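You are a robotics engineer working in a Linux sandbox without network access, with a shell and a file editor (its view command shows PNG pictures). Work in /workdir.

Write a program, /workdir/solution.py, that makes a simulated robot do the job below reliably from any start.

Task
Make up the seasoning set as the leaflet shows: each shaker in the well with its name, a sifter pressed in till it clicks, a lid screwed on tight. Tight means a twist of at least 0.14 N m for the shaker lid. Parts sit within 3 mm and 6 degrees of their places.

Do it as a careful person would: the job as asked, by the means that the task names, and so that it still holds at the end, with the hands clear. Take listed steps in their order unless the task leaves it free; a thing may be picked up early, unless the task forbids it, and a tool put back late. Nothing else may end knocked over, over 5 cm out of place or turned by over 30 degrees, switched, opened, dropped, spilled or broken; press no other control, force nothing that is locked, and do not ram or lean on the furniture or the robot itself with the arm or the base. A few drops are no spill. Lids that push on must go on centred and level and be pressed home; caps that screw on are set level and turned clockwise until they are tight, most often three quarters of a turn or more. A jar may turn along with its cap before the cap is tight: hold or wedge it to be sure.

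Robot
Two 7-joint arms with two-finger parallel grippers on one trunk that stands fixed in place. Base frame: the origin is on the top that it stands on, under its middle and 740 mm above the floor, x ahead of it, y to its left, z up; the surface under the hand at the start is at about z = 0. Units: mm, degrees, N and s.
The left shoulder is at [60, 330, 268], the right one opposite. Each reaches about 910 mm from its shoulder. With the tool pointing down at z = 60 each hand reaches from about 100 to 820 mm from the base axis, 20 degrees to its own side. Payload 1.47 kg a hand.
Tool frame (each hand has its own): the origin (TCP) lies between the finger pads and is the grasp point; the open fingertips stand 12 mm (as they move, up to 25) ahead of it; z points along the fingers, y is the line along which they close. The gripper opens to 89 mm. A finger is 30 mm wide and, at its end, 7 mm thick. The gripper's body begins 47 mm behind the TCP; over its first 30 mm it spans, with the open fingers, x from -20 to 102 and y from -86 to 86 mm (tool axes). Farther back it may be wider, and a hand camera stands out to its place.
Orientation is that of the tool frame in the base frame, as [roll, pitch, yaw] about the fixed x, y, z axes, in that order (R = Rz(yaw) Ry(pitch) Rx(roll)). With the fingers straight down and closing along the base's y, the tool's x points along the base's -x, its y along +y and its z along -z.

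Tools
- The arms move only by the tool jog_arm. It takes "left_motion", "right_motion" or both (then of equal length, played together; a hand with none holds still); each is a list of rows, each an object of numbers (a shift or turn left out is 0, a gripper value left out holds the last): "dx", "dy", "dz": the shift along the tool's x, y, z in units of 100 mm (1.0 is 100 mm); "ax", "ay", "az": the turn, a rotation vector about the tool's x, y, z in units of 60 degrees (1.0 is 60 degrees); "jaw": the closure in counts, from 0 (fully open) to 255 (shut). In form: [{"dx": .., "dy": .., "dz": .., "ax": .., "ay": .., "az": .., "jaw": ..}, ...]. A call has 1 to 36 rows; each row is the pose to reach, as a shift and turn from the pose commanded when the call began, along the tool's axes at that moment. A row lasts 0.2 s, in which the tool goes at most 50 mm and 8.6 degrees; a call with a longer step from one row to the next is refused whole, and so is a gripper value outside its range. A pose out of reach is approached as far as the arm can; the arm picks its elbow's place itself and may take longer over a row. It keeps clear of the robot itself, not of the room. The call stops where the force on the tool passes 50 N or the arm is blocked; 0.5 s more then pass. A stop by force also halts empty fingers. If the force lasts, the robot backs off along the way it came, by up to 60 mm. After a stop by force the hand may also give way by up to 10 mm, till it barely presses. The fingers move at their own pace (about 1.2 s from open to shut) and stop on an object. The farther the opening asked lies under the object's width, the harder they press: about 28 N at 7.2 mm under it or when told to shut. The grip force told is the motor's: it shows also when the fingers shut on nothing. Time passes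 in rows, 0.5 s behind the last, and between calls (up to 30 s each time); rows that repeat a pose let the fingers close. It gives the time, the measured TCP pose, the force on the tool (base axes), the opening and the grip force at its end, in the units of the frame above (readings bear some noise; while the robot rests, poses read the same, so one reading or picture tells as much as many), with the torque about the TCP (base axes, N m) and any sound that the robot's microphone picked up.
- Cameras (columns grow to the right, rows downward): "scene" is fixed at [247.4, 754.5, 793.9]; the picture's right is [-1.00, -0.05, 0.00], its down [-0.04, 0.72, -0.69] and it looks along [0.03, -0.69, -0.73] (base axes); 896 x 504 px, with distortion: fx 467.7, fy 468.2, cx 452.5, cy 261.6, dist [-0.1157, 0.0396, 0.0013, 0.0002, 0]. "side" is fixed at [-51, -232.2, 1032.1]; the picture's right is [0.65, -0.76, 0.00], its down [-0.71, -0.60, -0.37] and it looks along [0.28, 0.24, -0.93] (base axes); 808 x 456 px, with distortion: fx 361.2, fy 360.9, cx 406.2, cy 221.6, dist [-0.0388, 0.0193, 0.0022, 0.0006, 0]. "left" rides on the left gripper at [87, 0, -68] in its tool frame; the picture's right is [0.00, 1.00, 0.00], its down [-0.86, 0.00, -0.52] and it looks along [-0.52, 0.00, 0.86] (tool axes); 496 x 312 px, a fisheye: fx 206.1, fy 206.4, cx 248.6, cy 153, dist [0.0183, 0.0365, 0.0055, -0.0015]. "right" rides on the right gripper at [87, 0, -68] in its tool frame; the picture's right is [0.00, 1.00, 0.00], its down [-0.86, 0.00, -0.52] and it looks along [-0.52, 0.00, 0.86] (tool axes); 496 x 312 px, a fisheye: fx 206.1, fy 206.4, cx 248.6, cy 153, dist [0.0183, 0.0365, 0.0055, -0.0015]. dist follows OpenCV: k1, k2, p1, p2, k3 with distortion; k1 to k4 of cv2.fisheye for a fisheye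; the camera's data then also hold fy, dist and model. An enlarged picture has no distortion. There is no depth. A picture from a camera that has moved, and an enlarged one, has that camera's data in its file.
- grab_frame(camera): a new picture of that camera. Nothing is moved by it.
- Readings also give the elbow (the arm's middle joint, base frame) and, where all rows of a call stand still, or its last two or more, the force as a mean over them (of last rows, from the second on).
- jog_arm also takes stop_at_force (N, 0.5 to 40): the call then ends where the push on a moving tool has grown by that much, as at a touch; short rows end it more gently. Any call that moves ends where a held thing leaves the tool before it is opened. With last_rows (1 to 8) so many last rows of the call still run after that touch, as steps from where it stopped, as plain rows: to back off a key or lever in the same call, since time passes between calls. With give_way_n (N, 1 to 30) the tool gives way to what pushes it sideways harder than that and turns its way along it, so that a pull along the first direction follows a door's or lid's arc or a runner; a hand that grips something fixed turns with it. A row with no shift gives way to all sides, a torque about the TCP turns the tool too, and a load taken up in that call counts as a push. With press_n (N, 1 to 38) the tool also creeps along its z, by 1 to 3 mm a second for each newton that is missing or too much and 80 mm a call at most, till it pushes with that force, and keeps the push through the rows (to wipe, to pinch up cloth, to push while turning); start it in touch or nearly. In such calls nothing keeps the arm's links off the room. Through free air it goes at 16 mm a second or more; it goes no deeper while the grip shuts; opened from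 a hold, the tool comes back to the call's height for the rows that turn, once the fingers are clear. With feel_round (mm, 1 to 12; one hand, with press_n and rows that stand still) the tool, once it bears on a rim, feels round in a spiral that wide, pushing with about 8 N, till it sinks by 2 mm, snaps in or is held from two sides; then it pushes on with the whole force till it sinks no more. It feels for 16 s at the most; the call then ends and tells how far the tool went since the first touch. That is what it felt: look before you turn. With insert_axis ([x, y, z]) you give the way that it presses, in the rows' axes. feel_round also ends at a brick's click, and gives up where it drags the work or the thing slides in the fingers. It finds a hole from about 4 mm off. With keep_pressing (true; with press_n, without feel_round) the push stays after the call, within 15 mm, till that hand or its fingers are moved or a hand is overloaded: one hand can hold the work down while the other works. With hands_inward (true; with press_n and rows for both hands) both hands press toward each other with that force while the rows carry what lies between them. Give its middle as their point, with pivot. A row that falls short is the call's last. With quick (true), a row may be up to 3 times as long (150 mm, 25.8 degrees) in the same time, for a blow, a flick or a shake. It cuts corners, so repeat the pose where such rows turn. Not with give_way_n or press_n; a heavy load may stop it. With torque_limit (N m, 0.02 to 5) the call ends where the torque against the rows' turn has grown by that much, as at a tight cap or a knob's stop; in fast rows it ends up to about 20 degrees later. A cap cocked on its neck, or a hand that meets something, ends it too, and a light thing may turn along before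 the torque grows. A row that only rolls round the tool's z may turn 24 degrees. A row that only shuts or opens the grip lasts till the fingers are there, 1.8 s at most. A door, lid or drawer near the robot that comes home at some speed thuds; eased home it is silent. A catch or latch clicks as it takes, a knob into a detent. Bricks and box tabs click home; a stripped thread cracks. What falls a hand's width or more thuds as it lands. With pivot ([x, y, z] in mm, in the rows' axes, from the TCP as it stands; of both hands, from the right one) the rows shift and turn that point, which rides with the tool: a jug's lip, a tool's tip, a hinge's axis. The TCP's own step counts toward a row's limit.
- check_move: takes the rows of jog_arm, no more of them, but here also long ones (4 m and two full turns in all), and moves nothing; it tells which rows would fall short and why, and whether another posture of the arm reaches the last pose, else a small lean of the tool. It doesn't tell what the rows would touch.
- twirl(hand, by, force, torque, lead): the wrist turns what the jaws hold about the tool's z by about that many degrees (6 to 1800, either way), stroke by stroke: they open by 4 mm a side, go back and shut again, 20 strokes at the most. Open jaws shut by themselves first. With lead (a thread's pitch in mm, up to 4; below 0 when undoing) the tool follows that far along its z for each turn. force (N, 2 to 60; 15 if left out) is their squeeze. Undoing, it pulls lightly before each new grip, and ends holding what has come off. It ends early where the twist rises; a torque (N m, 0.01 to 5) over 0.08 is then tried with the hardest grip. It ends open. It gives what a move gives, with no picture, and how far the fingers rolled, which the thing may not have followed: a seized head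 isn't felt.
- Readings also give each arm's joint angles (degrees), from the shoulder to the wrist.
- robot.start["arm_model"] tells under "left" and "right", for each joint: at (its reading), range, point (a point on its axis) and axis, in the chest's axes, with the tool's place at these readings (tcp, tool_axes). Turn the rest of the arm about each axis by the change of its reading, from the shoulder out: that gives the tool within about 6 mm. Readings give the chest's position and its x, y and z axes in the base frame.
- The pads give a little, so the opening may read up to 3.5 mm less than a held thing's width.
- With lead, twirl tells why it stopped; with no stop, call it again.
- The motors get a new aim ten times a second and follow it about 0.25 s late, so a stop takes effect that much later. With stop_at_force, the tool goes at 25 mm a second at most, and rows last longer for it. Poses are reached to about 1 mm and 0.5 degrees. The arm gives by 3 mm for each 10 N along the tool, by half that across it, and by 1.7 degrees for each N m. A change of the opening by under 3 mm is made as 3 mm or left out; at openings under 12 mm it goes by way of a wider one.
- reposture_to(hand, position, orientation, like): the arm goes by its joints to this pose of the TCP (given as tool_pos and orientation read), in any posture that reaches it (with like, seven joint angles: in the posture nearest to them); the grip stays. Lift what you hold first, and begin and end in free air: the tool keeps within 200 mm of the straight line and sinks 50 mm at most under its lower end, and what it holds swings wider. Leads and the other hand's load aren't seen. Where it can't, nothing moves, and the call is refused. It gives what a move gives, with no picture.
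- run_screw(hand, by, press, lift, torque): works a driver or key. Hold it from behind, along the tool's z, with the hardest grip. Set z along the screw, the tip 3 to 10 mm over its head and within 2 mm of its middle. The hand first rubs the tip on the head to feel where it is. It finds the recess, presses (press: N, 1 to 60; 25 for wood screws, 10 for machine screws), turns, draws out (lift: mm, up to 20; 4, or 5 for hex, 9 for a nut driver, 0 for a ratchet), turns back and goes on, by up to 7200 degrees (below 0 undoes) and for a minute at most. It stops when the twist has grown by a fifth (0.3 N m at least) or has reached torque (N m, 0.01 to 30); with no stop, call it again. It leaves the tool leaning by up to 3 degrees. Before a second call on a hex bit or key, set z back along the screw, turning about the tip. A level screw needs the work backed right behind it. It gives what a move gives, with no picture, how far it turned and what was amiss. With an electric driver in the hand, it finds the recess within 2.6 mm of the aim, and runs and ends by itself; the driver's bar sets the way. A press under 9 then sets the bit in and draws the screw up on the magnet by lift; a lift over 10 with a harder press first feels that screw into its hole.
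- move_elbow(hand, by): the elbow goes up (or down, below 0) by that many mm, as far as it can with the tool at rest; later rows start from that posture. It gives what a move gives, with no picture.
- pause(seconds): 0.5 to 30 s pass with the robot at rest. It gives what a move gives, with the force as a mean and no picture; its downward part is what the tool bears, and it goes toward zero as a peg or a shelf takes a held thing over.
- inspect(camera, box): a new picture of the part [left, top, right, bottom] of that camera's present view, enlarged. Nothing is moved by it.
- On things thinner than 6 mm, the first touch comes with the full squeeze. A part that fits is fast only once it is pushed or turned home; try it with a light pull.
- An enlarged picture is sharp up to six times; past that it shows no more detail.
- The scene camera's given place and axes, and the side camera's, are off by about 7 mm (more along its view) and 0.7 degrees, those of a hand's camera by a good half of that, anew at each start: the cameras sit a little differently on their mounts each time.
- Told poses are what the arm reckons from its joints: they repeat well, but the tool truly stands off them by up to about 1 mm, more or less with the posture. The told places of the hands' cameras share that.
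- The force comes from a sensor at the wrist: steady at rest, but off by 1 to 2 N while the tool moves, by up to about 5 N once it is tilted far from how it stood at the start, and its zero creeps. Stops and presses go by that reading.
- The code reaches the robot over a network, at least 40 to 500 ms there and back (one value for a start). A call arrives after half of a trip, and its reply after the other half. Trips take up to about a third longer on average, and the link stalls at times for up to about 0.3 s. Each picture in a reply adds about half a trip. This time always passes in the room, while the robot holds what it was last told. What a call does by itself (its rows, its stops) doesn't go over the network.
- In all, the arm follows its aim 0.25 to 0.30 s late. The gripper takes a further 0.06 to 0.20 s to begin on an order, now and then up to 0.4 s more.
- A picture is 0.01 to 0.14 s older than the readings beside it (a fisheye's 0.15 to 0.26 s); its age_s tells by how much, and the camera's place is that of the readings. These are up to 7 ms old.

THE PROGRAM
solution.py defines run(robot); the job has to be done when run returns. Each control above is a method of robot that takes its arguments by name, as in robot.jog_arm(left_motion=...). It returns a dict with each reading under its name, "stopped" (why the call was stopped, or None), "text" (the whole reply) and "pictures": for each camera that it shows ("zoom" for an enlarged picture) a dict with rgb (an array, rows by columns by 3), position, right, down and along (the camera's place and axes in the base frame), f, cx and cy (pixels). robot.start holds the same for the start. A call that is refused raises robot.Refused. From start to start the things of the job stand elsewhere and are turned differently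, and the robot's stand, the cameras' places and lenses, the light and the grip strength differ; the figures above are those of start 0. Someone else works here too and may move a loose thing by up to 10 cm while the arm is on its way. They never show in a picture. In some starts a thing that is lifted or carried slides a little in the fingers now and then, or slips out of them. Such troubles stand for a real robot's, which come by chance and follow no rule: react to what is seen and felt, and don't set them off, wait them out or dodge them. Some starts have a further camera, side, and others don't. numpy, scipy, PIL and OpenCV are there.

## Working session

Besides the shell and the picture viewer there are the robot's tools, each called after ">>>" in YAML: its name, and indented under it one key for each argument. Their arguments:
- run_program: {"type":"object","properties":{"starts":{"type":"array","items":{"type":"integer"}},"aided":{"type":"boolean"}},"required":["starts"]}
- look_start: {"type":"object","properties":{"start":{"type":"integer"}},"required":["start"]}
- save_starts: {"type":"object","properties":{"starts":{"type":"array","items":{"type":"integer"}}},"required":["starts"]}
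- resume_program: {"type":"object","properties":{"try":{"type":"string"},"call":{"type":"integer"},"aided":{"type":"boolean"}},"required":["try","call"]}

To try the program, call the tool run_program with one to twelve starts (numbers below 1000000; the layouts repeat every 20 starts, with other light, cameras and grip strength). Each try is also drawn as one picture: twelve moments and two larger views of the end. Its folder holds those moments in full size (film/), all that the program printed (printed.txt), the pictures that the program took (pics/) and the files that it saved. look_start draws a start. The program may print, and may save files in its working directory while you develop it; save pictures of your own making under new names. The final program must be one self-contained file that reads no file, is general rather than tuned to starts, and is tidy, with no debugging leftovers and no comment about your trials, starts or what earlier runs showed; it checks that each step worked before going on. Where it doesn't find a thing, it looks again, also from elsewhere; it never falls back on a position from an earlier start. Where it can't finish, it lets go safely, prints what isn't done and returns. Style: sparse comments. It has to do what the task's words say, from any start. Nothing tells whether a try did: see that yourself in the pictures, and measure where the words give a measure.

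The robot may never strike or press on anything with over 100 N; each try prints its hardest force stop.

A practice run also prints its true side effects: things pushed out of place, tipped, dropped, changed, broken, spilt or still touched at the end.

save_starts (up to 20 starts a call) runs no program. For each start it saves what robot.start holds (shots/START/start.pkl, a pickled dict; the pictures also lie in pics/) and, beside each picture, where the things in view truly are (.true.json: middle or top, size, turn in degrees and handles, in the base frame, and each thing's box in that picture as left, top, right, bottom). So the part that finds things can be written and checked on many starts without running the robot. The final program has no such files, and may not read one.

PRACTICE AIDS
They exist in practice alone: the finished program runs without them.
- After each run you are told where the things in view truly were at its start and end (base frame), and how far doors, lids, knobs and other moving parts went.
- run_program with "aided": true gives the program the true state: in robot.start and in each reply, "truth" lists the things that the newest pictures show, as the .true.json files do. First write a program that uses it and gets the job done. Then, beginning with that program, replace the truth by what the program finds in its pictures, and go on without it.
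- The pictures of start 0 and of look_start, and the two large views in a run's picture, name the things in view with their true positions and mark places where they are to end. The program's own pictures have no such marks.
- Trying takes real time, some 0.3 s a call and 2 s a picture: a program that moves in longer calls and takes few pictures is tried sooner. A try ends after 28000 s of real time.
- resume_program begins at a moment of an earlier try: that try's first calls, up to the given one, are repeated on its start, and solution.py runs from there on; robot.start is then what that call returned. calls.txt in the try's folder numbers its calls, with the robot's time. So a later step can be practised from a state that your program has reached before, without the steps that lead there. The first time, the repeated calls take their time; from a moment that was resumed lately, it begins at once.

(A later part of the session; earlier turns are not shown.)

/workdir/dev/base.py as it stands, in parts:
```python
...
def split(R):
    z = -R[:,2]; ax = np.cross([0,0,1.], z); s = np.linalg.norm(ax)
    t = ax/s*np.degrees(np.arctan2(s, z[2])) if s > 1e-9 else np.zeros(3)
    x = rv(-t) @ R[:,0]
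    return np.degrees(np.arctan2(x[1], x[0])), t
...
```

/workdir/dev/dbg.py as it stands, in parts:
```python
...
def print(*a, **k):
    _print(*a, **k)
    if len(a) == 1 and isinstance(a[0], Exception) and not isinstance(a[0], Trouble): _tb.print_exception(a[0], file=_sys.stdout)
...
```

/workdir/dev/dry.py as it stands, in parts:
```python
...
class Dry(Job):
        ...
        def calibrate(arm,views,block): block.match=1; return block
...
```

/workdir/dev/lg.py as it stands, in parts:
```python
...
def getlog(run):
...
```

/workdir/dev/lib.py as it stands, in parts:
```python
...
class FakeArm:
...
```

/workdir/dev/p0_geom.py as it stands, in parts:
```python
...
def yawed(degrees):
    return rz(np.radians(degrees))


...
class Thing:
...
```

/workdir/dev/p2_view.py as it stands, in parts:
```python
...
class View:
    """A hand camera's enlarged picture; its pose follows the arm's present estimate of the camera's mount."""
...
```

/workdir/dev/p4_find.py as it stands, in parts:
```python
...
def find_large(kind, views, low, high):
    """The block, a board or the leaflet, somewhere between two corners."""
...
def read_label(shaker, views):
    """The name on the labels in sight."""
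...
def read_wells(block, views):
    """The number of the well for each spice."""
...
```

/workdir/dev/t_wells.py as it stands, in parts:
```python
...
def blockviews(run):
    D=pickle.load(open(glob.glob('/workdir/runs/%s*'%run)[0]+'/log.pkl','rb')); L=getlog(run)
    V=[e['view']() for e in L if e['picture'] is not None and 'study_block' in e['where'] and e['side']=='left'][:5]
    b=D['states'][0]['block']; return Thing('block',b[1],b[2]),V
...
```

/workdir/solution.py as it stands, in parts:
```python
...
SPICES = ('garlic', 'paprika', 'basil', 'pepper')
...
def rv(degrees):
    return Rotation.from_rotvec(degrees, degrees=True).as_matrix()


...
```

```bash
cd /workdir/dev; cat t_lab.py; echo ------; cat t_wells.py; echo -----; cat lib.py; echo ------; cat lg.py; echo -----; cat dbg.py; echo ----; cat x_stress.py; echo; ls /workdir/runs | tail -70
```

```text
from offjob import *
import os,re
_sr=spice_read; got=[]
def spice_read(l): got.append(l); return _sr(l)
M=[]
for r in sorted(glob.glob('/workdir/runs/02*')):
    run=os.path.basename(r); L=getlog(run)
    for m in re.finditer(r'#(\d+) t\S+ cpu\S+ examine: \w+ (garlic|paprika|basil|pepper) \[([^\]]*)\] tilt (\S+) yaw (\S+) .*truth (\w+)',open(r+'/printed.txt').read()):
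        if m[2]!=m[6]: print('WRONG',run,m[0])
        if float(m[4])!=0: continue
        V=[e['view']() for e in L[:int(m[1])] if e['picture'] is not None][-2:]
        read_label(Thing('shaker',[float(x) for x in m[3].split()],yawed(float(m[5]))),V); l=np.sort(got[-1]); M.append((l[-1]-l[-2],l[-1],run,m[2]))
print(len(M)); print([('%.2f %.2f'%m[:2],*m[2:]) for m in sorted(M)[:6]]); print([('%.2f %.2f'%m[:2],*m[2:]) for m in sorted(M,key=lambda m:m[1])[:6]])
------
from offjob import *
import os
def blockviews(run):
    D=pickle.load(open(glob.glob('/workdir/runs/%s*'%run)[0]+'/log.pkl','rb')); L=getlog(run)
    V=[e['view']() for e in L if e['picture'] is not None and 'study_block' in e['where'] and e['side']=='left'][:5]
    b=D['states'][0]['block']; return Thing('block',b[1],b[2]),V
if __name__=='__main__':
  ims=[]
  for run in ('020_start205','025_start249','025_start240'):
    block,V=blockviews(run)
    V[0].arm.mount[:]=V[0].arm.mount
    print(run)
    for x in WELL_X:
        row=[]
        for v in V:
            ink=lettering(v,block,(x,-30,15),(1,0,0),(0,1,0),66,22); row.append('   -   ' if ink is None else str((WORDS@ink).round(1)))
            im=rectify(v,block,(x,-30,15),(1,0,0),(0,-1,0),(-33,33),(-11,11),0.4); im=np.nan_to_num(im*160/np.nanpercentile(im,90)).clip(0,255).astype(np.uint8) if np.isfinite(im).any() else np.zeros(im.shape,np.uint8)
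            k=np.zeros((30,im.shape[1],3),np.uint8) if ink is None else cv2.resize(np.repeat((128+1500*ink.reshape(12,64,1)).clip(0,255).astype(np.uint8),3,2),(im.shape[1],30))
            ims.append(np.vstack([im,k]))
        print('  ',*row)
  cv2.imwrite('/workdir/pics/m.png',np.vstack([np.hstack(ims[k:k+5]) for k in range(0,len(ims),5)])[...,::-1])
-----
import sys, glob, time; sys.path.insert(0,'/workdir/dev')
from show import *
for f in sorted(glob.glob('/workdir/dev/p[0-5]_*.py')): exec(compile(open(f).read(), f, 'exec'))
np.set_printoptions(precision=2, suppress=True, linewidth=170)
class FakeArm:
    def __init__(s, side): s.side=side; s.mount=np.zeros(6); s.wood=np.zeros(3)
def views_of(d):
    arms={s:FakeArm(s) for s in ('left','right')}
    out=[]
    for e in d['log']:
        v=View(e['picture'],arms[e['side']],e['width']); v.tag=e['tag']; v.side=e['side']; out.append(v)
    return arms,out
def truth_of(d,name): 
    seen=[t for t in d['truth'] if t['name']==name]
    if not seen:
        for e in d['log']:
            seen=[t for t in (e['truth'] or []) if t['name']==name]
            if seen: break
    return seen
def rectify(view, thing, origin, u, v, ur, vr, res):
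    U,V=np.meshgrid(np.arange(ur[0],ur[1],res)+res/2,np.arange(vr[0],vr[1],res)+res/2)
    P=thing.place(np.array(origin,float)+U[...,None]*np.array(u,float)+V[...,None]*np.array(v,float))
    return sample(view.colours,view.project(P),0.7)
CAL=pickle.load(open('/workdir/dev/cal.pkl','rb'))
def calibrated(i):
    d=load(i); arms,V=views_of(d)
    for s in arms: arms[s].mount=CAL[i,s][0].copy()
    return d,arms,V
def draw(view, things, borders=None, col=(0,255,255), img=None):
    img=(np.clip(view.picture['rgb']*(150/np.percentile(view.picture['rgb'],95)),0,255).astype(np.uint8) if img is None else img).copy()
    for t in things:
        b=BORDERS[t.kind] if borders is None else borders
        P=t.place(b['at']); ok=(unit(view.position-P)*(b['face']@t.R.T)).sum(1)>0.15
        for u,ex in zip(view.project(P[ok]),b['exact'][ok]):
            if np.abs(u).max()<2000: cv2.circle(img,tuple((u*16).round().astype(int).tolist()),28,col if ex else (255,0,255),-1,cv2.LINE_AA,4)
    return img
------
from lib import *
def getlog(run):
    r=glob.glob('/workdir/runs/%s*'%run)[0]
    d=pickle.load(open(r+'/log.pkl','rb'))
    for k,e in enumerate(d['log']): e['k']=k+1
    final={s:[e['mount'] for e in d['log'] if e['side']==s][-1] for s in ('left','right')}
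    for e in d['log']:
        if e['picture'] is not None:
            a=FakeArm(e['side']); a.mount=final[e['side']]; e['view']=lambda e=e,a=a: View(e['picture'],a,e['width'])
    return d['log']
def held_of(e):
    k,p,R=e['load']; return Thing(k,e['p']+e['R']@p,e['R']@R)
def true_near(e,kind,p):
    c=[t for t in (e['truth'] or []) if t['name'].endswith({'lid':'shaker lid'}.get(kind,kind))]
    return min(c,key=lambda t:np.linalg.norm(t['centre']-p)) if c else None
def label(img,s):
    cv2.putText(img,s,(5,22),0,0.7,(255,255,0),2); return img
-----


# ======== debugging (not part of the program)
import pickle as _pickle, time as _time, traceback as _tb, sys as _sys
np.set_printoptions(precision=1, suppress=True, linewidth=200)
_LOG = []; _T0 = _time.time(); _J = []
_NAMES = {'lid': 'shaker lid'}
def _truth(job, thing):
    th = next((e['truth'] for e in _LOG[::-1] if e['truth']), [])
    c = [t for t in th if t['name'].endswith(_NAMES.get(thing.kind, thing.kind))]
    if not c: return ''
    t = min(c, key=lambda t: np.linalg.norm(t['centre'] - thing.p))
    return ' | truth %s d=%s tilt %s yaw %s' % (t['name'], thing.p - t['centre'], t['tilt'], t['yaw'])
def _say(t): return '%s %s tilt %.1f yaw %.1f s%.2f m%.2f' % (t.name, t.p, t.tilt, t.yaw, t.score, t.match)
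_call = Arm.call
def _logged(self, control, **a):
    where = [f.name for f in _tb.extract_stack()[:-1]]
    where = '/'.join(w for w in where[where.index('_main') + 2:] if w not in ('make_up', 'advance', 'first_reached', '<lambda>', 'reach', 'jog', 'line', 'wrapped', '_adv', '_adv1', '_call2', '_fl', 'attempt', '<genexpr>', '_logged', '<listcomp>'))
    load = None if self.load is None else (self.load.kind, self.load.p.copy(), self.load.R.copy())
    try:
        r = _call(self, control, **a)
    except Trouble as e:
        print('   !!', where, control, str(e.args[0])[:300]); raise
    finally:
        _LOG.append(dict(where=where, control=control, side=self.side, p=self.p, R=self.R, width=self.width, q=self.joints, load=load, mount=self.mount.copy(),
                         t=self.readings['time'], force=self.readings[self.side + '_wrist_force'], stopped=self.readings['stopped'], truth=self.readings.get('truth'), text=self.readings['text'],
                         args=a, picture=self.readings['pictures'].get('zoom') if control == 'inspect' else None))
    extra = [l for l in r['text'].split('\n') if re.match('heard|fingers rolled|strokes|.*leant|.*hardest', l) and 'so far' not in l]
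    if (r['stopped'] and 'as much as was asked' not in r['stopped']) or extra: print('   #%d' % len(_LOG), where, control, self.p, 'w', self.width, (r['stopped'] or '')[:150], extra)
    return r
Arm.call = _logged
def _wrap(name, after):
    f = getattr(Job, name)
    def wrapped(self, *a, **k):
        t = _time.process_time(); r = f(self, *a, **k)
        print('#%d t%.0f cpu%.1f %s:' % (len(_LOG), self.left.readings['time'], _time.process_time() - t, name), after(self, r, *a)); return r
    setattr(Job, name, wrapped)
def _loadsay(arm): return 'load %s lean %s' % (arm.load.p, lean_of(FLIP @ arm.load.R[:, 2])[:2])
_wrap('survey', lambda j, r: '%s %s %s\n  ' % (j.wells, j.left.mount, j.right.mount) + '\n  '.join(_say(t) for t in [j.block] + j.unseen[:1] + j.boards + j.loose) + '\n  doubts ' + '; '.join(_say(t) for t in j.doubts))
_wrap('examine', lambda j, r, arm, part: j.active.side + ' ' + _say(r) + _truth(j, r))
_wrap('take', lambda j, r, part, g: '%s p %s head %.0f slant %.0f w %.1f seen m%.2f %s' % (g.arm.side, g.arm.p, heading_and_lean(g.arm.R)[0], slant(g.arm.R), g.arm.width, part.match, _loadsay(g.arm)))
_wrap('put_down', lambda j, r, arm: _say(j.loose[-1]) + ' slant %.0f' % slant(arm.R))
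_wrap('seek', lambda j, r, kind: '%s swept %s\n  ' % (kind, j.swept) + '\n  '.join(_say(t) + _truth(j, t) for t in j.doubts))
_wrap('done', lambda j, r, spice, kind: '%s %s' % (spice, kind))
_wrap('gauge_load', lambda j, r, arm: _loadsay(arm) + _truth(j, arm.held))
_wrap('gauge_seat', lambda j, r, arm, spice, kind: '%s %s head %.0f' % (spice, r.p, heading_and_lean(arm.R)[0]))
_feel = Arm.feel
def _fl(self, p, force, step=2.0):
    r = _feel(self, p, force, step)
    if force == 3.5: print('   felt down to', self.held.p, 'short of goal', self.p - p, 'F', self.readings[self.side + '_wrist_force'], _truth(_J[0], self.held))
    return r
Arm.feel = _fl
_init = Job.__init__
def _ini(self, robot): _J.append(self); _init(self, robot)
Job.__init__ = _ini
_STATES = []
def _plain(t): return None if t is None else (t.kind, t.p.copy(), t.R.copy(), 2 * t.half, t.name)
_advance = Job.advance
def _adv(self, kind):
    _STATES.append(dict(k=len(_LOG), kind=kind, block=_plain(self.block), wells=self.wells, stacks={s: list(v) for s, v in self.stacks.items()}, failures=list(self.failures),
                        setbacks=self.setbacks, **{n: [_plain(t) for t in getattr(self, n)] for n in ('loose', 'boards', 'unseen')},
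                        readings={k: v for k, v in self.left.readings.items() if k.startswith(('left', 'right'))}, loads=[_plain(a.load) for a in self.arms], mounts=[a.mount.copy() for a in self.arms]))
    if _time.time() - _T0 > _LIMIT: raise SystemError('real time limit')
    return _advance(self, kind)
_LIMIT = 2600
_print = print
def print(*a, **k):
    _print(*a, **k)
    if len(a) == 1 and isinstance(a[0], Exception) and not isinstance(a[0], Trouble): _tb.print_exception(a[0], file=_sys.stdout)
Job.advance = _adv
_release = Arm.release
def _rel(self):
    print('   release at', self.held.p, 'F', self.readings[self.side + '_wrist_force']); _release(self)
_main = run
_main.__code__ = _main.__code__.replace(co_name='_main')
def run(robot):
    try: _main(robot)
    except Exception: _tb.print_exc(file=_sys.stdout)
    finally:
        _pickle.dump(dict(log=_LOG, states=_STATES, start=dict(robot.start)), open('log.pkl', 'wb'))
        print('calls', len(_LOG), 'pictures', sum(e['picture'] is not None for e in _LOG), 'real', round(_time.time() - _T0), 'cpu', round(_time.process_time()))
----


# ======== stress test
_LIMIT = 3000
_S = dict(n=0, flipped=set(), undo=False, mute=False, dropped={})
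_loads = loads
_adv0 = Job.advance
def _flip(job, kind):
    global loads
    keep = dict(LEEWAY[kind]), FALL[kind]
    good = [(c, l, w) for c, l, w in _loads(kind) if 39 < slant(l.R) < 61 and w > 30 and (facing(0, -60) @ l.R)[2, 2] < -0.15]
    part = min((t for t in job.loose if t.kind == kind), key=lambda t: np.linalg.norm(t.p - (300, -150, 0)))
    part = job.examine(None, part)
    try:
        loads = lambda k: good + []
        job.onward = lambda t: {a: 0 for a in job.arms}
        job.examine = lambda a, t: t
        job.fetch(kind, part)
        loads = _loads
        arm = next(a for a in job.arms if a.load is not None)
        rng = np.random.default_rng(len(job.loose))
        for _ in range(3000):
            R = facing(rng.uniform(0, 360), -60); p = rng.uniform((200, -300, 0), (420, 500, 0))
            p[2] = 20 - (arm.shape() @ R.T)[:, 2].min()
            if gap(arm.shape() @ R.T + p, job.obstacles(arm)) < 18 or min(t.distance(at_height(p, 15)) for t in job.obstacles(arm)) < 45 or arm.chain.strain((p, R)) > 12: continue
            try: job.go(arm, p, R); break
            except Slipped: raise
            except Trouble as t: print(t)
        print('FLIP', kind, arm.held.p, arm.held.tilt)
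        place = arm.held.p; arm.release(); arm.glide(arm.p + 60 * UP); job.lose(place)
    finally:
        loads = _loads; LEEWAY[kind], FALL[kind] = keep; del job.onward, job.examine
def _drop(job, arm):
    rng = np.random.default_rng(int(abs(job.block.p[0] * 100)) + _S['n']); _S['n'] += 1
    seat = job.seat(job.destination(arm.load), arm.load.kind)
    for _ in range(40):
        t = rng.uniform(0.3, 0.95); shaker = arm.load.kind == 'shaker'
        p = at_height(arm.p + t * (seat.p - arm.p) + rng.uniform(-15, 15, 3), rng.uniform(105, 120) + 10 * shaker)
        R = facing(heading_and_lean(arm.R)[0] + rng.uniform(-60, 60), 0 if shaker else rng.choice([0, 30, 60]))
        tcp = p - R @ arm.load.p
        if gap(arm.shape() @ R.T + tcp, job.obstacles(arm) + [TABLE]) < 8 or arm.chain.strain((tcp, R)) > 6: continue
        try: job.go(arm, tcp, R); break
        except Slipped: raise
        except Trouble as t: print(t)
    print('DROP', arm.load.kind, arm.held.p, arm.held.tilt)
    arm.robot.jog_arm(**{arm.side + '_motion': [{'jaw': 255 * (1 - (arm.width + 4) / OPEN)}]})
    arm.grip(0)
def _adv1(job, kind):
    arm = next((a for a in job.arms if a.load is not None), None)
    if kind != 'shaker' and (kind, len(job.waiting(kind))) not in _S['flipped'] and len(job.waiting(kind)) in (4, 3) and not arm:
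        _S['flipped'].add((kind, len(job.waiting(kind)))); return _flip(job, kind)
    if arm and arm.faults == 0 and _S['dropped'].get(kind, 0) < _DROPS[kind] and len(job.waiting(kind)) <= _DROPS[kind] + 1 - _S['dropped'].get(kind, 0):
        _S['dropped'][kind] = _S['dropped'].get(kind, 0) + 1; return _drop(job, arm)
    return _adv0(job, kind)
_DROPS = dict(shaker=1, sifter=1, lid=1)
Job.advance = _adv1
_call1 = Arm.call
def _call2(self, control, **a):
    r = _call1(self, control, **a)
    if not _S['mute'] and 'press_n' in a and a['press_n'] > 10:
        self.heard = ''; _S['mute'] = a['press_n'] > 30
    if control == 'twirl': print('TWIRL', a['by'], r['text'][:1500].replace('\n', ' | ') if a['by'] < 0 else '')
    if control == 'twirl' and not _S['undo']:
        _S['undo'] = True; r = dict(r); r['text'] = r['text'].replace('fingers rolled', 'x')
    return r
Arm.call = _call2

008_start102
008_start103
008_start104
008_start105
008_start106
008_start107
008_start108
008_start109
008_start110
008_start111
008_start112
009_start114
009_start115
009_start116
009_start117
009_start118
009_start119
010_start108
011_start108
012_start3
013_start0
013_start13
013_start3
014_start3
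015_start3
016_start3
017_start0
017_start13
017_start14
017_start3
018_start16
018_start2
018_start8
018_start9
019_start1
019_start5
020_start201
020_start205
020_start212
020_start213
021_start200
021_start202
021_start203
021_start204
021_start206
021_start207
021_start208
021_start209
022_start217
022_start219
022_start223
022_start228
023_start210
023_start211
023_start214
023_start215
023_start216
023_start218
024_start220
024_start224
024_start226
024_start231
025_start240
025_start242
025_start245
025_start247
025_start249
025_start253
025_start254
025_start257
```

```bash
cd /workdir/dev; cat offjob.py; cat > t_lab.py <<'E'
from offjob import *
import os,re,lib
_sr=lib.spice_read; got=[]
def spy(l): got.append(l); return _sr(l)
lib.spice_read=spy
M=[];W=[]
from t_wells import blockviews
for r in sorted(glob.glob('/workdir/runs/02*')):
    run=os.path.basename(r)
    try: L=getlog(run)
    except Exception as e: print(run,e); continue
    try:
        block,V=blockviews(run); n=len(got); w=lib.read_wells(block,V)
        for l in got[n:]: l=np.sort(l); W.append((l[-1]-l[-2],l[-1],run))
        if list(w)!=list(SPICES) or list(w.values())!=[0,1,2,3]: print(run,w)
    except Exception as e: print('wells',run,repr(e))
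    for m in re.finditer(r'#(\d+) t\S+ cpu\S+ examine: \w+ (garlic|paprika|basil|pepper) \[([^\]]*)\] tilt (\S+) yaw (\S+) .*truth (\w+)',open(r+'/printed.txt').read()):
        if m[2]!=m[6]: print('WRONG',run,m[0])
        if float(m[4])!=0: continue
        V=[e['view']() for e in L[:int(m[1])] if e['picture'] is not None][-2:]
        lib.read_label(Thing('shaker',[float(x) for x in m[3].split()],yawed(float(m[5]))),V); l=np.sort(got[-1]); M.append((l[-1]-l[-2],l[-1],run,m[2]))
for M in (M,W):
  print(len(M)); print([('%.2f %.2f'%m[:2],*m[2:]) for m in sorted(M)[:6]]); print([('%.2f %.2f'%m[:2],*m[2:]) for m in sorted(M,key=lambda m:m[1])[:6]])
E
time python3 t_lab.py
```

```text
from lg import *
exec(compile(open('/workdir/dev/p6_job.py').read(),'p6_job.py','exec'))
class FakeRobot:
    class Refused(Exception): pass
    def __init__(s,run): s.start=pickle.load(open(glob.glob('/workdir/runs/%s*'%run)[0]+'/log.pkl','rb'))['start']
def job_of(run,block,leaflet,boards=(),shakers=4):
    j=Job(FakeRobot(run)); j.block=Thing('block',(*block[:2],15),yawed(block[2])); j.wells={s:k for k,s in enumerate(SPICES)}
    l=Thing('leaflet',(*leaflet[:2],132.3),yawed(leaflet[2])@rv([-27,0,0])); b=yawed(l.yaw)
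    j.unseen=[l,Thing('wall', l.p + b @ (0, 200, 0), b, (2000, 200, 2000))]
    j.boards=[Thing(k,(x,y,5),yawed(a)) for k,x,y,a in boards]
    for s in SPICES[:shakers]: j.stacks[s]=['shaker']
    return j
Still running in the background as job /tmp/bash_jobs.1000/b6e3ae62b405 (pid 8779).
```

```bash
sleep 120; cat /tmp/bash_jobs.1000/b6e3ae62b405/std*; free -m; du -sh /workdir/runs; ls -la /workdir/runs/023_start215/log.pkl; df -h /workdir
```

```text
bash: line 278:  8783 Killed                     python3 t_lab.py

real	11m14.855s
user	1m43.866s
sys	3m44.731s
from lg import *
exec(compile(open('/workdir/dev/p6_job.py').read(),'p6_job.py','exec'))
class FakeRobot:
    class Refused(Exception): pass
    def __init__(s,run): s.start=pickle.load(open(glob.glob('/workdir/runs/%s*'%run)[0]+'/log.pkl','rb'))['start']
def job_of(run,block,leaflet,boards=(),shakers=4):
    j=Job(FakeRobot(run)); j.block=Thing('block',(*block[:2],15),yawed(block[2])); j.wells={s:k for k,s in enumerate(SPICES)}
    l=Thing('leaflet',(*leaflet[:2],132.3),yawed(leaflet[2])@rv([-27,0,0])); b=yawed(l.yaw)
    j.unseen=[l,Thing('wall', l.p + b @ (0, 200, 0), b, (2000, 200, 2000))]
    j.boards=[Thing(k,(x,y,5),yawed(a)) for k,x,y,a in boards]
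    for s in SPICES[:shakers]: j.stacks[s]=['shaker']
    return j
               total        used        free      shared  buff/cache   available
Mem:            3984         257        3820          13          62        3727
Swap:              0           0           0
10G	/workdir/runs
-rw-r--r-- 1 agent agent 120960005 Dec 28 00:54 /workdir/runs/023_start215/log.pkl
Filesystem      Size  Used Avail Use% Mounted on
/dev/vda        252G   12G   70G  15% /
```

```bash
cd /workdir/dev; python3 - <<'E'
s=open('t_lab.py').read()
s=s.replace("import os,re,lib","import os,re,lib,gc").replace("    run=os.path.basename(r)\n","    run=os.path.basename(r); L=V=None; gc.collect()\n")
s=s.replace("glob.glob('/workdir/runs/02*')","glob.glob('/workdir/runs/02[0-4]*')+glob.glob('/workdir/runs/025_start25[47]')+glob.glob('/workdir/runs/025_start249')")
open('t_lab.py','w').write(s)
E
time timeout 550 python3 -u t_lab.py
```

```text
wells 025_start254 Trouble('the names on the block are not readable')
138
[('0.23 0.51', '022_start223', 'pepper'), ('0.26 0.55', '020_start205', 'pepper'), ('0.29 0.52', '021_start204', 'pepper'), ('0.31 0.54', '025_start249', 'pepper'), ('0.32 0.60', '024_start231', 'pepper'), ('0.34 0.60', '021_start203', 'pepper')]
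[('0.37 0.46', '021_start207', 'basil'), ('0.23 0.51', '022_start223', 'pepper'), ('0.29 0.52', '021_start204', 'pepper'), ('0.31 0.54', '025_start249', 'pepper'), ('0.26 0.55', '020_start205', 'pepper'), ('0.34 0.60', '024_start224', 'pepper')]
112
[('0.43 0.72', '020_start212'), ('0.43 0.71', '024_start226'), ('0.43 0.72', '023_start218'), ('0.44 0.73', '021_start203'), ('0.44 0.73', '021_start204'), ('0.44 0.74', '025_start257')]
[('0.45 0.71', '021_start207'), ('0.43 0.71', '024_start226'), ('0.46 0.72', '020_start201'), ('0.43 0.72', '020_start212'), ('0.45 0.72', '020_start205'), ('0.45 0.72', '020_start213')]
real	1m58.842s
user	1m49.862s
sys	0m12.233s
```

```bash
cd /workdir/dev; head -30 /workdir/runs/025_start254/printed.txt | cut -c1-220; cat t_fb.py; cat t_cal.py
```

```text
the block is not found
division by zero
Traceback (most recent call last):
  File "solution.py", line 1654, in attempt
    step(*arguments)
    ~~~~^^^^^^^^^^^^
  File "solution.py", line 1753, in _adv
    return _advance(self, kind)
  File "solution.py", line 1645, in advance
    self.seek(kind)
    ~~~~~~~~~^^^^^^
  File "solution.py", line 1724, in wrapped
    t = _time.process_time(); r = f(self, *a, **k)
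                                  ~^^^^^^^^^^^^^^^
  File "solution.py", line 1375, in seek
    self.doubts = self.detect(kind, views, AREAS['all'], 30)[:4] + [self.on_seat(spice, kind) for spice in self.waiting(kind)]
                  ~~~~~~~~~~~^^^^^^^^^^^^^^^^^^^^^^^^^^^^^^^
  File "solution.py", line 1352, in detect
    found = find_shakers(views, places, count, supports) if kind == 'shaker' else find_caps(views, places, count, supports, solids)
            ~~~~~~~~~~~~^^^^^^^^^^^^^^^^^^^^^^^^^^^^^^^^
  File "solution.py", line 847, in find_shakers
    places = liveliest(views, places, min(500 / len(places), 1))
                                          ~~~~^~~~~~~~~~~~~
ZeroDivisionError: division by zero
division by zero
Traceback (most recent call last):
  File "solution.py", line 1654, in attempt
    step(*arguments)
    ~~~~^^^^^^^^^^^^
  File "solution.py", line 1753, in _adv
from offjob import *
import os,sys
for r in sorted(glob.glob('/workdir/runs/02*')):
    run=os.path.basename(r)
    if len(sys.argv)>1 and not any(a in run for a in sys.argv[1:]): continue
    L=getlog(run); a=FakeArm('left')
    V=[View(e['picture'],a,e['width']) for e in L[:60] if e['picture'] is not None and 'survey' in e['where'] and 'sweep' in e['where'] and e['side']=='left'][:12]
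    b=find_large('block', V, (130, -50), (450, 320)); t=[t for e in L[:60] for t in e['truth'] or [] if 'block' in t['name']][0]
    print(run,(b.p-t['centre'])[:2],'%.1f'%(b.yaw-t['yaw']),'s%.2f m%.2f'%(b.score,b.match),[e['mount'] for e in L if e['side']=='left'][-1][:3],flush=True)
from lib import *
res={}
for i in range(20):
    d=load(i); arms,V=views_of(d); t=truth_of(d,'seasoning block')[0]
    b=Thing('block',t['centre'],yawed(t['yaw']))
    for s in arms:
        t0=time.time(); vs=[v for v in V if v.tag=='block' and v.side==s]
        f=calibrate(arms[s],vs,b)
        per=np.array([fit(f,[v],(9,9,9,0,0,3)).p-f.p for v in vs])
        print(i,s[0],len(vs),arms[s].mount,'err',f.p-b.p,round(f.yaw-b.yaw,2),'match %.2f'%f.match,'per-view',np.abs(per).max(0),'%.1fs'%(time.time()-t0))
        res[i,s]=(arms[s].mount,f.p,f.R)
pickle.dump(res,open('/workdir/dev/cal.pkl','wb'))
```

```bash
cd /workdir/dev; cat > t_mc.py <<'E'
from offjob import *
import os,sys,gc
rng=np.random.default_rng(int(sys.argv[1]))
def shifted(pic,mount,err):
    told=np.array([pic['right'],pic['down'],pic['along']],float)
    pos=pic['position']+mount[:3]@told; axes=rv(mount[3:])@told
    told2=rv(-err[3:])@axes
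    q=dict(pic); q['position']=pos-err[:3]@told2; q['right'],q['down'],q['along']=told2
    return q
for run in sys.argv[2:]:
    L=None; gc.collect(); L=getlog(run)
    t=[t for e in L[:60] for t in e['truth'] or [] if 'block' in t['name']][0]
    mounts={s:[e['mount'] for e in L if e['side']==s][-1] for s in ('left','right')}
    print(run,mounts)
    for n in range(5):
        arms={s:FakeArm(s) for s in mounts}; errs={s:rng.standard_normal(6)*(2.6,2.6,4.8,.35,.35,.35)*1.8 for s in mounts}
        def views(s,tag,n): return [View(shifted(e['picture'],mounts[s],errs[s]),arms[s],e['width']) for e in L if e['picture'] is not None and 'survey' in e['where'] and tag in e['where'] and e['side']==s][:n]
        b0=b=find_large('block',views('left','sweep',12),(130,-50),(450,320)); out=''
        for s in arms:
            V=views(s,'study_block',5); b=calibrate(arms[s],V,b)
            try: w=list(read_wells(b,V).values())
            except Trouble: w=None
            out+=' | %s err %s miss %s m%.2f %s'%(s[0],errs[s][:3].round(0),(arms[s].mount-errs[s])[:3].round(1),b.match,'' if w==[0,1,2,3] else w)
        print('  first',(b0.p-t['centre'])[:2].round(0),'s%.2f'%b0.score,out,flush=True)
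E
export OMP_NUM_THREADS=1 OPENBLAS_NUM_THREADS=1
timeout 560 python3 t_mc.py 1 020_start205 021_start204 022_start223 025_start249 > a.txt 2>&1 &
timeout 560 python3 t_mc.py 2 021_start207 023_start215 023_start218 020_start212 > b.txt 2>&1; wait; cat a.txt b.txt
```

```text
020_start205 {'left': array([-5.23, -2.41,  0.93,  0.08,  0.24,  0.05]), 'right': array([ 0.39,  1.25, -0.62,  0.38, -0.26,  0.13])}
  first [-1. -2.] s3.29  | l err [2. 4. 3.] miss [-0.7 -0.5  0. ] m0.95  | r err [-3.  3.  3.] miss [ 0.1 -0.2 -0. ] m0.97 
  first [ 1. -2.] s2.94  | l err [-3. -1. -4.] miss [-0.  0.  0.] m0.95  | r err [-4. -1.  0.] miss [-0.2 -0.1  0. ] m0.97 
  first [-11. -14.] s1.88  | l err [-13.  -9.  -2.] miss [ 2.8 -0.1  0. ] m0.93  | r err [10. -5. -3.] miss [-0.8  1.   0. ] m0.97 
  first [-5.  3.] s1.54  | l err [-2. -8.  1.] miss [ 0.5  0.1 -0. ] m0.95  | r err [-0. -4. -1.] miss [-0.3  0.1  0. ] m0.97 
  first [2. 0.] s3.55  | l err [3. 4. 3.] miss [-0.9 -0.5  0. ] m0.95  | r err [ 4. -5.  8.] miss [-0.   0.1 -0. ] m0.97 
021_start204 {'left': array([ 2.4 , -2.94, -3.85,  0.31,  0.13, -0.1 ]), 'right': array([ 4.53, -0.98,  2.65, -0.06,  0.08, -0.31])}
  first [-4.  6.] s2.07  | l err [ 0.  1. -8.] miss [ 0.1 -0.6  0. ] m0.95  | r err [  1.   4. -14.] miss [-0.1 -0.2  0.1] m0.96 
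  first [8. 1.] s0.63  | l err [-4.  4.  2.] miss [ 0.1 -0.2 -0. ] m0.95  | r err [-1. -2.  7.] miss [ 0.6  0.5 -0. ] m0.96 
  first [1. 1.] s2.75  | l err [ 4.  3. -6.] miss [ 0.  -0.3  0. ] m0.95  | r err [ 4.  1. -1.] miss [-0.5  0.2  0. ] m0.96 
  first [-2.  4.] s2.00  | l err [ -1.   0. -12.] miss [ 0.6 -0.2  0. ] m0.95  | r err [-1.  3. 11.] miss [ 0.3  0.3 -0. ] m0.96 
  first [-3.  6.] s1.27  | l err [ 8. -1. -6.] miss [ 0.1 -0.1  0. ] m0.95  | r err [ 0.  0. -6.] miss [ 0.7 -0.   0. ] m0.96 
022_start223 {'left': array([ 0.19,  1.75, -3.73,  0.06, -0.15, -0.04]), 'right': array([ 1.67, -4.08, -1.19, -0.22,  0.09,  0.48])}
  first [-3.  3.] s0.87  | l err [  7.  -7. -21.] miss [-1.   0.4  0.1] m0.97  | r err [-6.  3. -7.] miss [ 0.4 -0.2  0. ] m0.90 
  first [0. 1.] s3.14  | l err [-2.  1. -2.] miss [-0.  -0.4 -0. ] m0.97  | r err [ 0. -5. -9.] miss [0.1 0.9 0. ] m0.90 
  first [2. 0.] s3.06  | l err [ 2. -2. -2.] miss [-0.4  0.1 -0. ] m0.97  | r err [ 4. -3. -9.] miss [ 0.2 -0.3  0. ] m0.90 
  first [-5. -3.] s1.04  | l err [ -6.   1. -18.] miss [-0.1 -0.   0.1] m0.97  | r err [-3.  1.  6.] miss [-0.4  0.1 -0.1] m0.90 
  first [-1. -4.] s3.11  | l err [-3. -1. -1.] miss [ 0.1  0.1 -0. ] m0.97  | r err [-8.  4. -5.] miss [ 0.2 -0.7  0. ] m0.90 
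025_start249 {'left': array([ -3.03,  -5.22, -11.18,  -0.19,  -0.28,   0.01]), 'right': array([-0.42, -4.26,  0.77, -0.32,  0.37, -0.14])}
  first [ 6. 74.] s-0.01  | l err [ 2.  1. -8.] miss [-0.7  0.5 -0.1] m0.77 None | r err [ -4.   0. -13.] miss [ 0.6 -0.1 -0.1] m0.75 None
  first [-23.   0.] s0.73  | l err [  5. -13.   0.] miss [-1.1  0.4 -0.1] m0.30  | r err [ 3. -5. 16.] miss [ 0.4  0.6 -0.1] m0.92 
  first [ 2. -1.] s1.57  | l err [ -3.  -0. -11.] miss [ 0.1  0.2 -0. ] m0.95  | r err [ 2. -3. -2.] miss [-0.  0.  0.] m0.92 
  first [-2.  1.] s3.43  | l err [-2. -1. -3.] miss [-0. -0. -0.] m0.95  | r err [-2. -1. -6.] miss [ 0.5 -0.2  0. ] m0.92 
  first [-3. -0.] s2.81  | l err [-5. -3.  3.] miss [-0.1  0.  -0.1] m0.95  | r err [  2.   1. -12.] miss [0.1 0.2 0.1] m0.92 
021_start207 {'left': array([-0.13, -0.79,  0.2 ,  0.12, -0.19, -0.08]), 'right': array([ 2.17, -1.06, -7.18, -0.39, -0.38,  0.07])}
  first [-12.  -9.] s1.08  | l err [ 1. -2. -4.] miss [-0.3 -0.4  0. ] m0.91  | r err [-2.  4.  2.] miss [-0.3 -0.1 -0. ] m0.94 
  first [-2. -3.] s2.69  | l err [-2. -4.  4.] miss [-0.2  0.  -0. ] m0.92  | r err [ 1. -4.  7.] miss [-0.1  0.2 -0.1] m0.94 
  first [4. 0.] s1.88  | l err [-5.  4. 18.] miss [ 0.4 -0.7 -0.1] m0.91  | r err [4. 1. 9.] miss [-0.2  0.2 -0.1] m0.94 
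  first [-2.  0.] s2.00  | l err [ -1.   4. -10.] miss [ 0.1 -0.2  0.1] m0.91  | r err [-4. -5. -5.] miss [ 0.3  0.4 -0. ] m0.94 
  first [-9. -5.] s0.26  | l err [-9.  5.  9.] miss [ 0.4 -0.5 -0. ] m0.91  | r err [ 0.  5. 21.] miss [-0.1  0.1 -0.1] m0.94 
023_start215 {'left': array([ 2.89,  0.51, -4.38, -0.  , -0.47,  0.5 ]), 'right': array([ 0.4 , -0.71,  3.6 , -0.05,  0.04,  0.19])}
  first [2. 2.] s3.04  | l err [ 3. -1. -2.] miss [-0.7 -0.1 -0. ] m0.95  | r err [ -7. -11.  10.] miss [-0.   0.8 -0. ] m0.95 
  first [-3. -1.] s2.16  | l err [-3.  2. -1.] miss [ 0.5 -0.4 -0. ] m0.95  | r err [ 2.  2. -2.] miss [-0.4 -0.5  0. ] m0.95 
  first [-2. -4.] s1.30  | l err [-4. -1. -8.] miss [-0.6 -0.  -0. ] m0.95  | r err [ 7. -3.  1.] miss [-0.3 -0.2  0. ] m0.95 
  first [-8.  8.] s1.07  | l err [-2. -3. -6.] miss [ 0.3 -0.2 -0. ] m0.95  | r err [2. 4. 6.] miss [-0.1  1.  -0.1] m0.95 
  first [-2.  7.] s0.72  | l err [ 9. -5.  8.] miss [-1.  -0.3 -0.1] m0.95  | r err [ 4. -1. -8.] miss [-0.3  0.8  0. ] m0.95 
023_start218 {'left': array([-1.51,  0.08,  4.3 ,  0.06,  0.09,  0.09]), 'right': array([-6.74,  0.02, -8.42,  0.11,  0.21, -0.1 ])}
  first [ 2. -4.] s1.19  | l err [-3. -0. -1.] miss [-0.3  0.1  0. ] m0.96  | r err [ -3.  -2. -12.] miss [ 0.  -0.4  0. ] m0.94 
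  first [-2.  1.] s2.25  | l err [ 6. -4.  5.] miss [-0.9  0.1  0. ] m0.96  | r err [ 2. -4. -7.] miss [-0.1  0.2 -0. ] m0.94 
  first [ 7. -5.] s0.76  | l err [-7.  3. -8.] miss [0.5 0.4 0. ] m0.96  | r err [-7.  2. -8.] miss [-0.  -0.4  0. ] m0.93 
  first [6. 8.] s2.17  | l err [1. 3. 6.] miss [ 0.2 -0.3 -0. ] m0.96  | r err [ -1. -10.   6.] miss [ 0.1  0.2 -0.1] m0.93 
  first [1. 4.] s2.12  | l err [ 3.  1. -9.] miss [-0.4 -0.   0.1] m0.96  | r err [  5.   2. -17.] miss [ 0.1 -0.5  0. ] m0.93 
020_start212 {'left': array([-3.24,  1.84,  3.8 , -0.08,  0.18,  0.24]), 'right': array([ 0.76, -1.55,  4.4 ,  0.06, -0.23, -0.05])}
  first [-9.  5.] s1.46  | l err [ 4. -5. -8.] miss [-0.3  0.7  0.1] m0.96  | r err [ 3. -1.  5.] miss [-1.  -2.  -0.1] m0.97 
  first [ 7. -3.] s1.10  | l err [-1. -3.  5.] miss [-0.8  0.9 -0.1] m0.97  | r err [ 7. -9.  4.] miss [-1.3 -0.  -0. ] m0.97 
  first [-14.  11.] s1.01  | l err [  6.   1. -15.] miss [-0.3 -0.7  0.1] m0.95  | r err [ 1.  0. -2.] miss [-0.2  0.1  0. ] m0.97 
  first [  5. -13.] s0.55  | l err [-5.  6. 12.] miss [-0.7 -0.4 -0. ] m0.96  | r err [-2. -9.  6.] miss [0.4 1.6 0.1] m0.97 
  first [ 6. -6.] s1.12  | l err [ 5. -3. -4.] miss [-2.1  1.7 -0. ] m0.97  | r err [ -2.   3. -20.] miss [0.  0.1 0.1] m0.97 
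```

```bash
cd /workdir/runs; grep -h -E "^  (lid board|shaker board|leaflet)" 02*/printed.txt | sed -E 's/\[.*yaw \S+ //' | sort | awk '{k=$1 ($2=="board"?"b":""); a[k]=a[k] " " $(NF-1) "/" $NF} END{for(k in a) print k, a[k]}'; grep -n "TWIRL -" -A1 024*/printed.txt | cut -c1-900 | head -20
```

```text
lidb  s1.76/m0.56 s1.82/m0.59 s1.83/m0.62 s1.84/m0.41 s1.84/m0.55 s1.84/m0.61 s1.85/m0.67 s1.86/m0.59 s1.89/m0.66 s1.90/m0.61 s1.91/m0.52 s1.91/m0.56 s1.91/m0.63 s1.93/m0.56 s1.94/m0.46 s1.94/m0.68 s1.95/m0.59 s1.96/m0.50 s1.96/m0.53 s1.97/m0.62 s1.97/m0.63 s1.99/m0.67 s2.00/m0.64 s2.01/m0.64 s2.04/m0.68 s2.05/m0.63 s2.07/m0.62 s2.08/m0.62 s2.10/m0.71 s2.13/m0.62 s2.14/m0.62 s2.15/m0.73 s2.31/m0.61
leaflet  s0.61/m0.42 s0.75/m0.26 s0.75/m0.40 s0.78/m0.41 s0.82/m0.37 s0.82/m0.39 s0.84/m0.38 s0.87/m0.45 s0.87/m0.47 s0.89/m0.40 s0.90/m0.42 s0.91/m0.40 s0.91/m0.50 s0.92/m0.34 s0.92/m0.37 s0.92/m0.39 s0.92/m0.40 s0.94/m0.36 s0.98/m0.44 s0.99/m0.44 s1.00/m0.36 s1.00/m0.38 s1.00/m0.39 s1.00/m0.45 s1.03/m0.38 s1.05/m0.39 s1.06/m0.40 s1.06/m0.42 s1.06/m0.44 s1.10/m0.47 s1.10/m0.51 s1.12/m0.42 s1.16/m0.42
shakerb  s1.53/m0.42 s1.68/m0.39 s1.84/m0.45 s1.85/m0.49 s1.90/m0.28 s1.92/m0.46 s1.94/m0.51 s1.96/m0.40 s2.01/m0.46 s2.01/m0.55 s2.03/m0.47 s2.06/m0.38 s2.06/m0.49 s2.07/m0.54 s2.08/m0.51 s2.10/m0.44 s2.10/m0.61 s2.16/m0.50 s2.17/m0.57 s2.20/m0.48 s2.22/m0.54 s2.22/m0.56 s2.23/m0.49 s2.25/m0.37 s2.36/m0.46 s2.36/m0.59 s2.40/m0.61 s2.44/m0.48 s2.59/m0.41 s2.61/m0.55 s2.75/m0.69 s2.77/m0.55
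024_start220/printed.txt:183:TWIRL -900 time: 2316.3 | left_tool_pos: [330.0, 188.8, 111.7] | left_orientation: [-179.8, 0.2, 162.3] | left_wrist_force: [0.3, -0.1, -1.4] | left_wrist_torque: [0.04, 0.04, -0.02] | left_gripper_width: 40.3 | left_gripper_force: 26.8 | left_joint angles: [-7.3, -26.5, 37.1, 158.8, 22.7, 44.9, 172.7] | left_elbow: [-29.0, 287.1, 548.9] | right_tool_pos: [440.5, -300.2, 300.0] | right_orientation: [179.9, 0.1, 20.0] | right_wrist_force: [0.6, 0.3, -0.8] | right_wrist_torque: [-0.04, 0.08, -0.01] | right_gripper_width: 52.1 | right_gripper_force: 0.0 | right_joint angles: [2.5, -18.9, 1.8, 124.1, 0.5, 74.8, -15.9] | right_elbow: [15.0, -330.0, 562.1] | chest position: [-0.0, -0.0, 267.9] | chest axes: [[1.0, 0.0, 0.0], [0.0, 1.0, 0.0], [0.0, 0.0, 1.0]] | fingers rolled: -670.0 | strokes: 4 | stopped: it has come off its thread and is still held
024_start220/printed.txt-184-the garlic lid did not come tight
--
024_start224/printed.txt:139:TWIRL -900 time: 1392.7 | left_tool_pos: [330.8, 559.1, 299.5] | left_orientation: [179.9, 0.2, 29.9] | left_wrist_force: [-0.6, 0.0, -0.2] | left_wrist_torque: [0.02, -0.09, 0.02] | left_gripper_width: 53.6 | left_gripper_force: 0.1 | left_joint angles: [-2.7, -28.6, -30.1, 128.1, -14.2, 77.7, 3.3] | left_elbow: [-42.1, 351.8, 547.0] | right_tool_pos: [344.3, 216.0, 112.0] | right_orientation: [-179.6, -0.2, -115.0] | right_wrist_force: [-1.0, 0.6, -0.6] | right_wrist_torque: [-0.1, -0.15, 0.0] | right_gripper_width: 40.8 | right_gripper_force: 26.9 | right_joint angles: [29.5, 44.1, 45.4, 86.3, -33.9, 64.1, -163.0] | right_elbow: [242.1, -184.1, 453.0] | chest position: [0.1, 0.2, 268.1] | chest axes: [[1.0, 0.0, 0.0], [0.0, 1.0, 0.0], [0.0, 0.0, 1.0]] | fingers rolled: -590.0 | strokes: 4 | stopped: it has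 come off its thread and is still held
024_start224/printed.txt-140-the garlic lid did not come tight
--
024_start226/printed.txt:291:TWIRL -900 time: 3975.8 | left_tool_pos: [280.4, 256.3, 111.2] | left_orientation: [179.8, 0.3, 148.9] | left_wrist_force: [2.1, -1.6, -1.1] | left_wrist_torque: [0.25, 0.35, -0.04] | left_gripper_width: 40.8 | left_gripper_force: 28.1 | left_joint angles: [-14.1, -49.3, 38.4, 170.4, 34.3, 56.7, 141.9] | left_elbow: [-122.0, 251.0, 490.0] | right_tool_pos: [439.9, -300.0, 299.8] | right_orientation: [179.9, 0.1, 20.2] | right_wrist_force: [1.6, 0.0, -0.4] | right_wrist_torque: [-0.02, 0.21, 0.01] | right_gripper_width: 53.6 | right_gripper_force: 0.1 | right_joint angles: [3.0, -18.9, 1.3, 124.2, 0.3, 74.8, -15.9] | right_elbow: [14.9, -331.1, 561.8] | chest position: [-0.0, -0.2, 267.8] | chest axes: [[1.0, 0.0, 0.0], [0.0, 1.0, 0.0], [0.0, 0.0, 1.0]] | fingers rolled: -670.0 | strokes: 4 | stopped: it has come off its thread and is still held
024_start226/printed.txt-292-the garlic lid did not come tight
--
024_start231/printed.txt:158:TWIRL -900 time: 1526.0 | left_tool_pos: [330.4, 559.5, 299.8] | left_orientation: [180.0, 0.2, 30.0] | left_wrist_force: [-1.1, 0.3, 0.8] | left_wrist_torque: [-0.02, -0.15, -0.04] | left_gripper_width: 54.0 | left_gripper_force: 0.0 | left_joint angles: [-2.7, -28.7, -30.2, 128.0, -14.3, 77.8, 3.4] | left_elbow: [-42.1, 352.1, 547.0] | right_tool_pos: [313.8, 210.3, 112.4] | right_orientation: [-179.5, 0.3, -110.9] | right_wrist_force: [0.3, 0.0, -1.1] | right_wrist_torque: [-0.02, 0.05, 0.03] | right_gripper_width: 42.0 | right_gripper_force: 26.7 | right_joint angles: [27.8, 41.1, 47.9, 92.8, -34.5, 61.3, -163.4] | right_elbow: [236.0, -193.1, 466.1] | chest position: [0.2, -0.0, 268.0] | chest axes: [[1.0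, 0.0, 0.0], [0.0, 1.0, 0.0], [0.0, 0.0, 1.0]] | fingers rolled: -590.0 | strokes: 4 | stopped: it has come off its thread and is still held
024_start231/printed.txt-159-the garlic lid did not come tight
```

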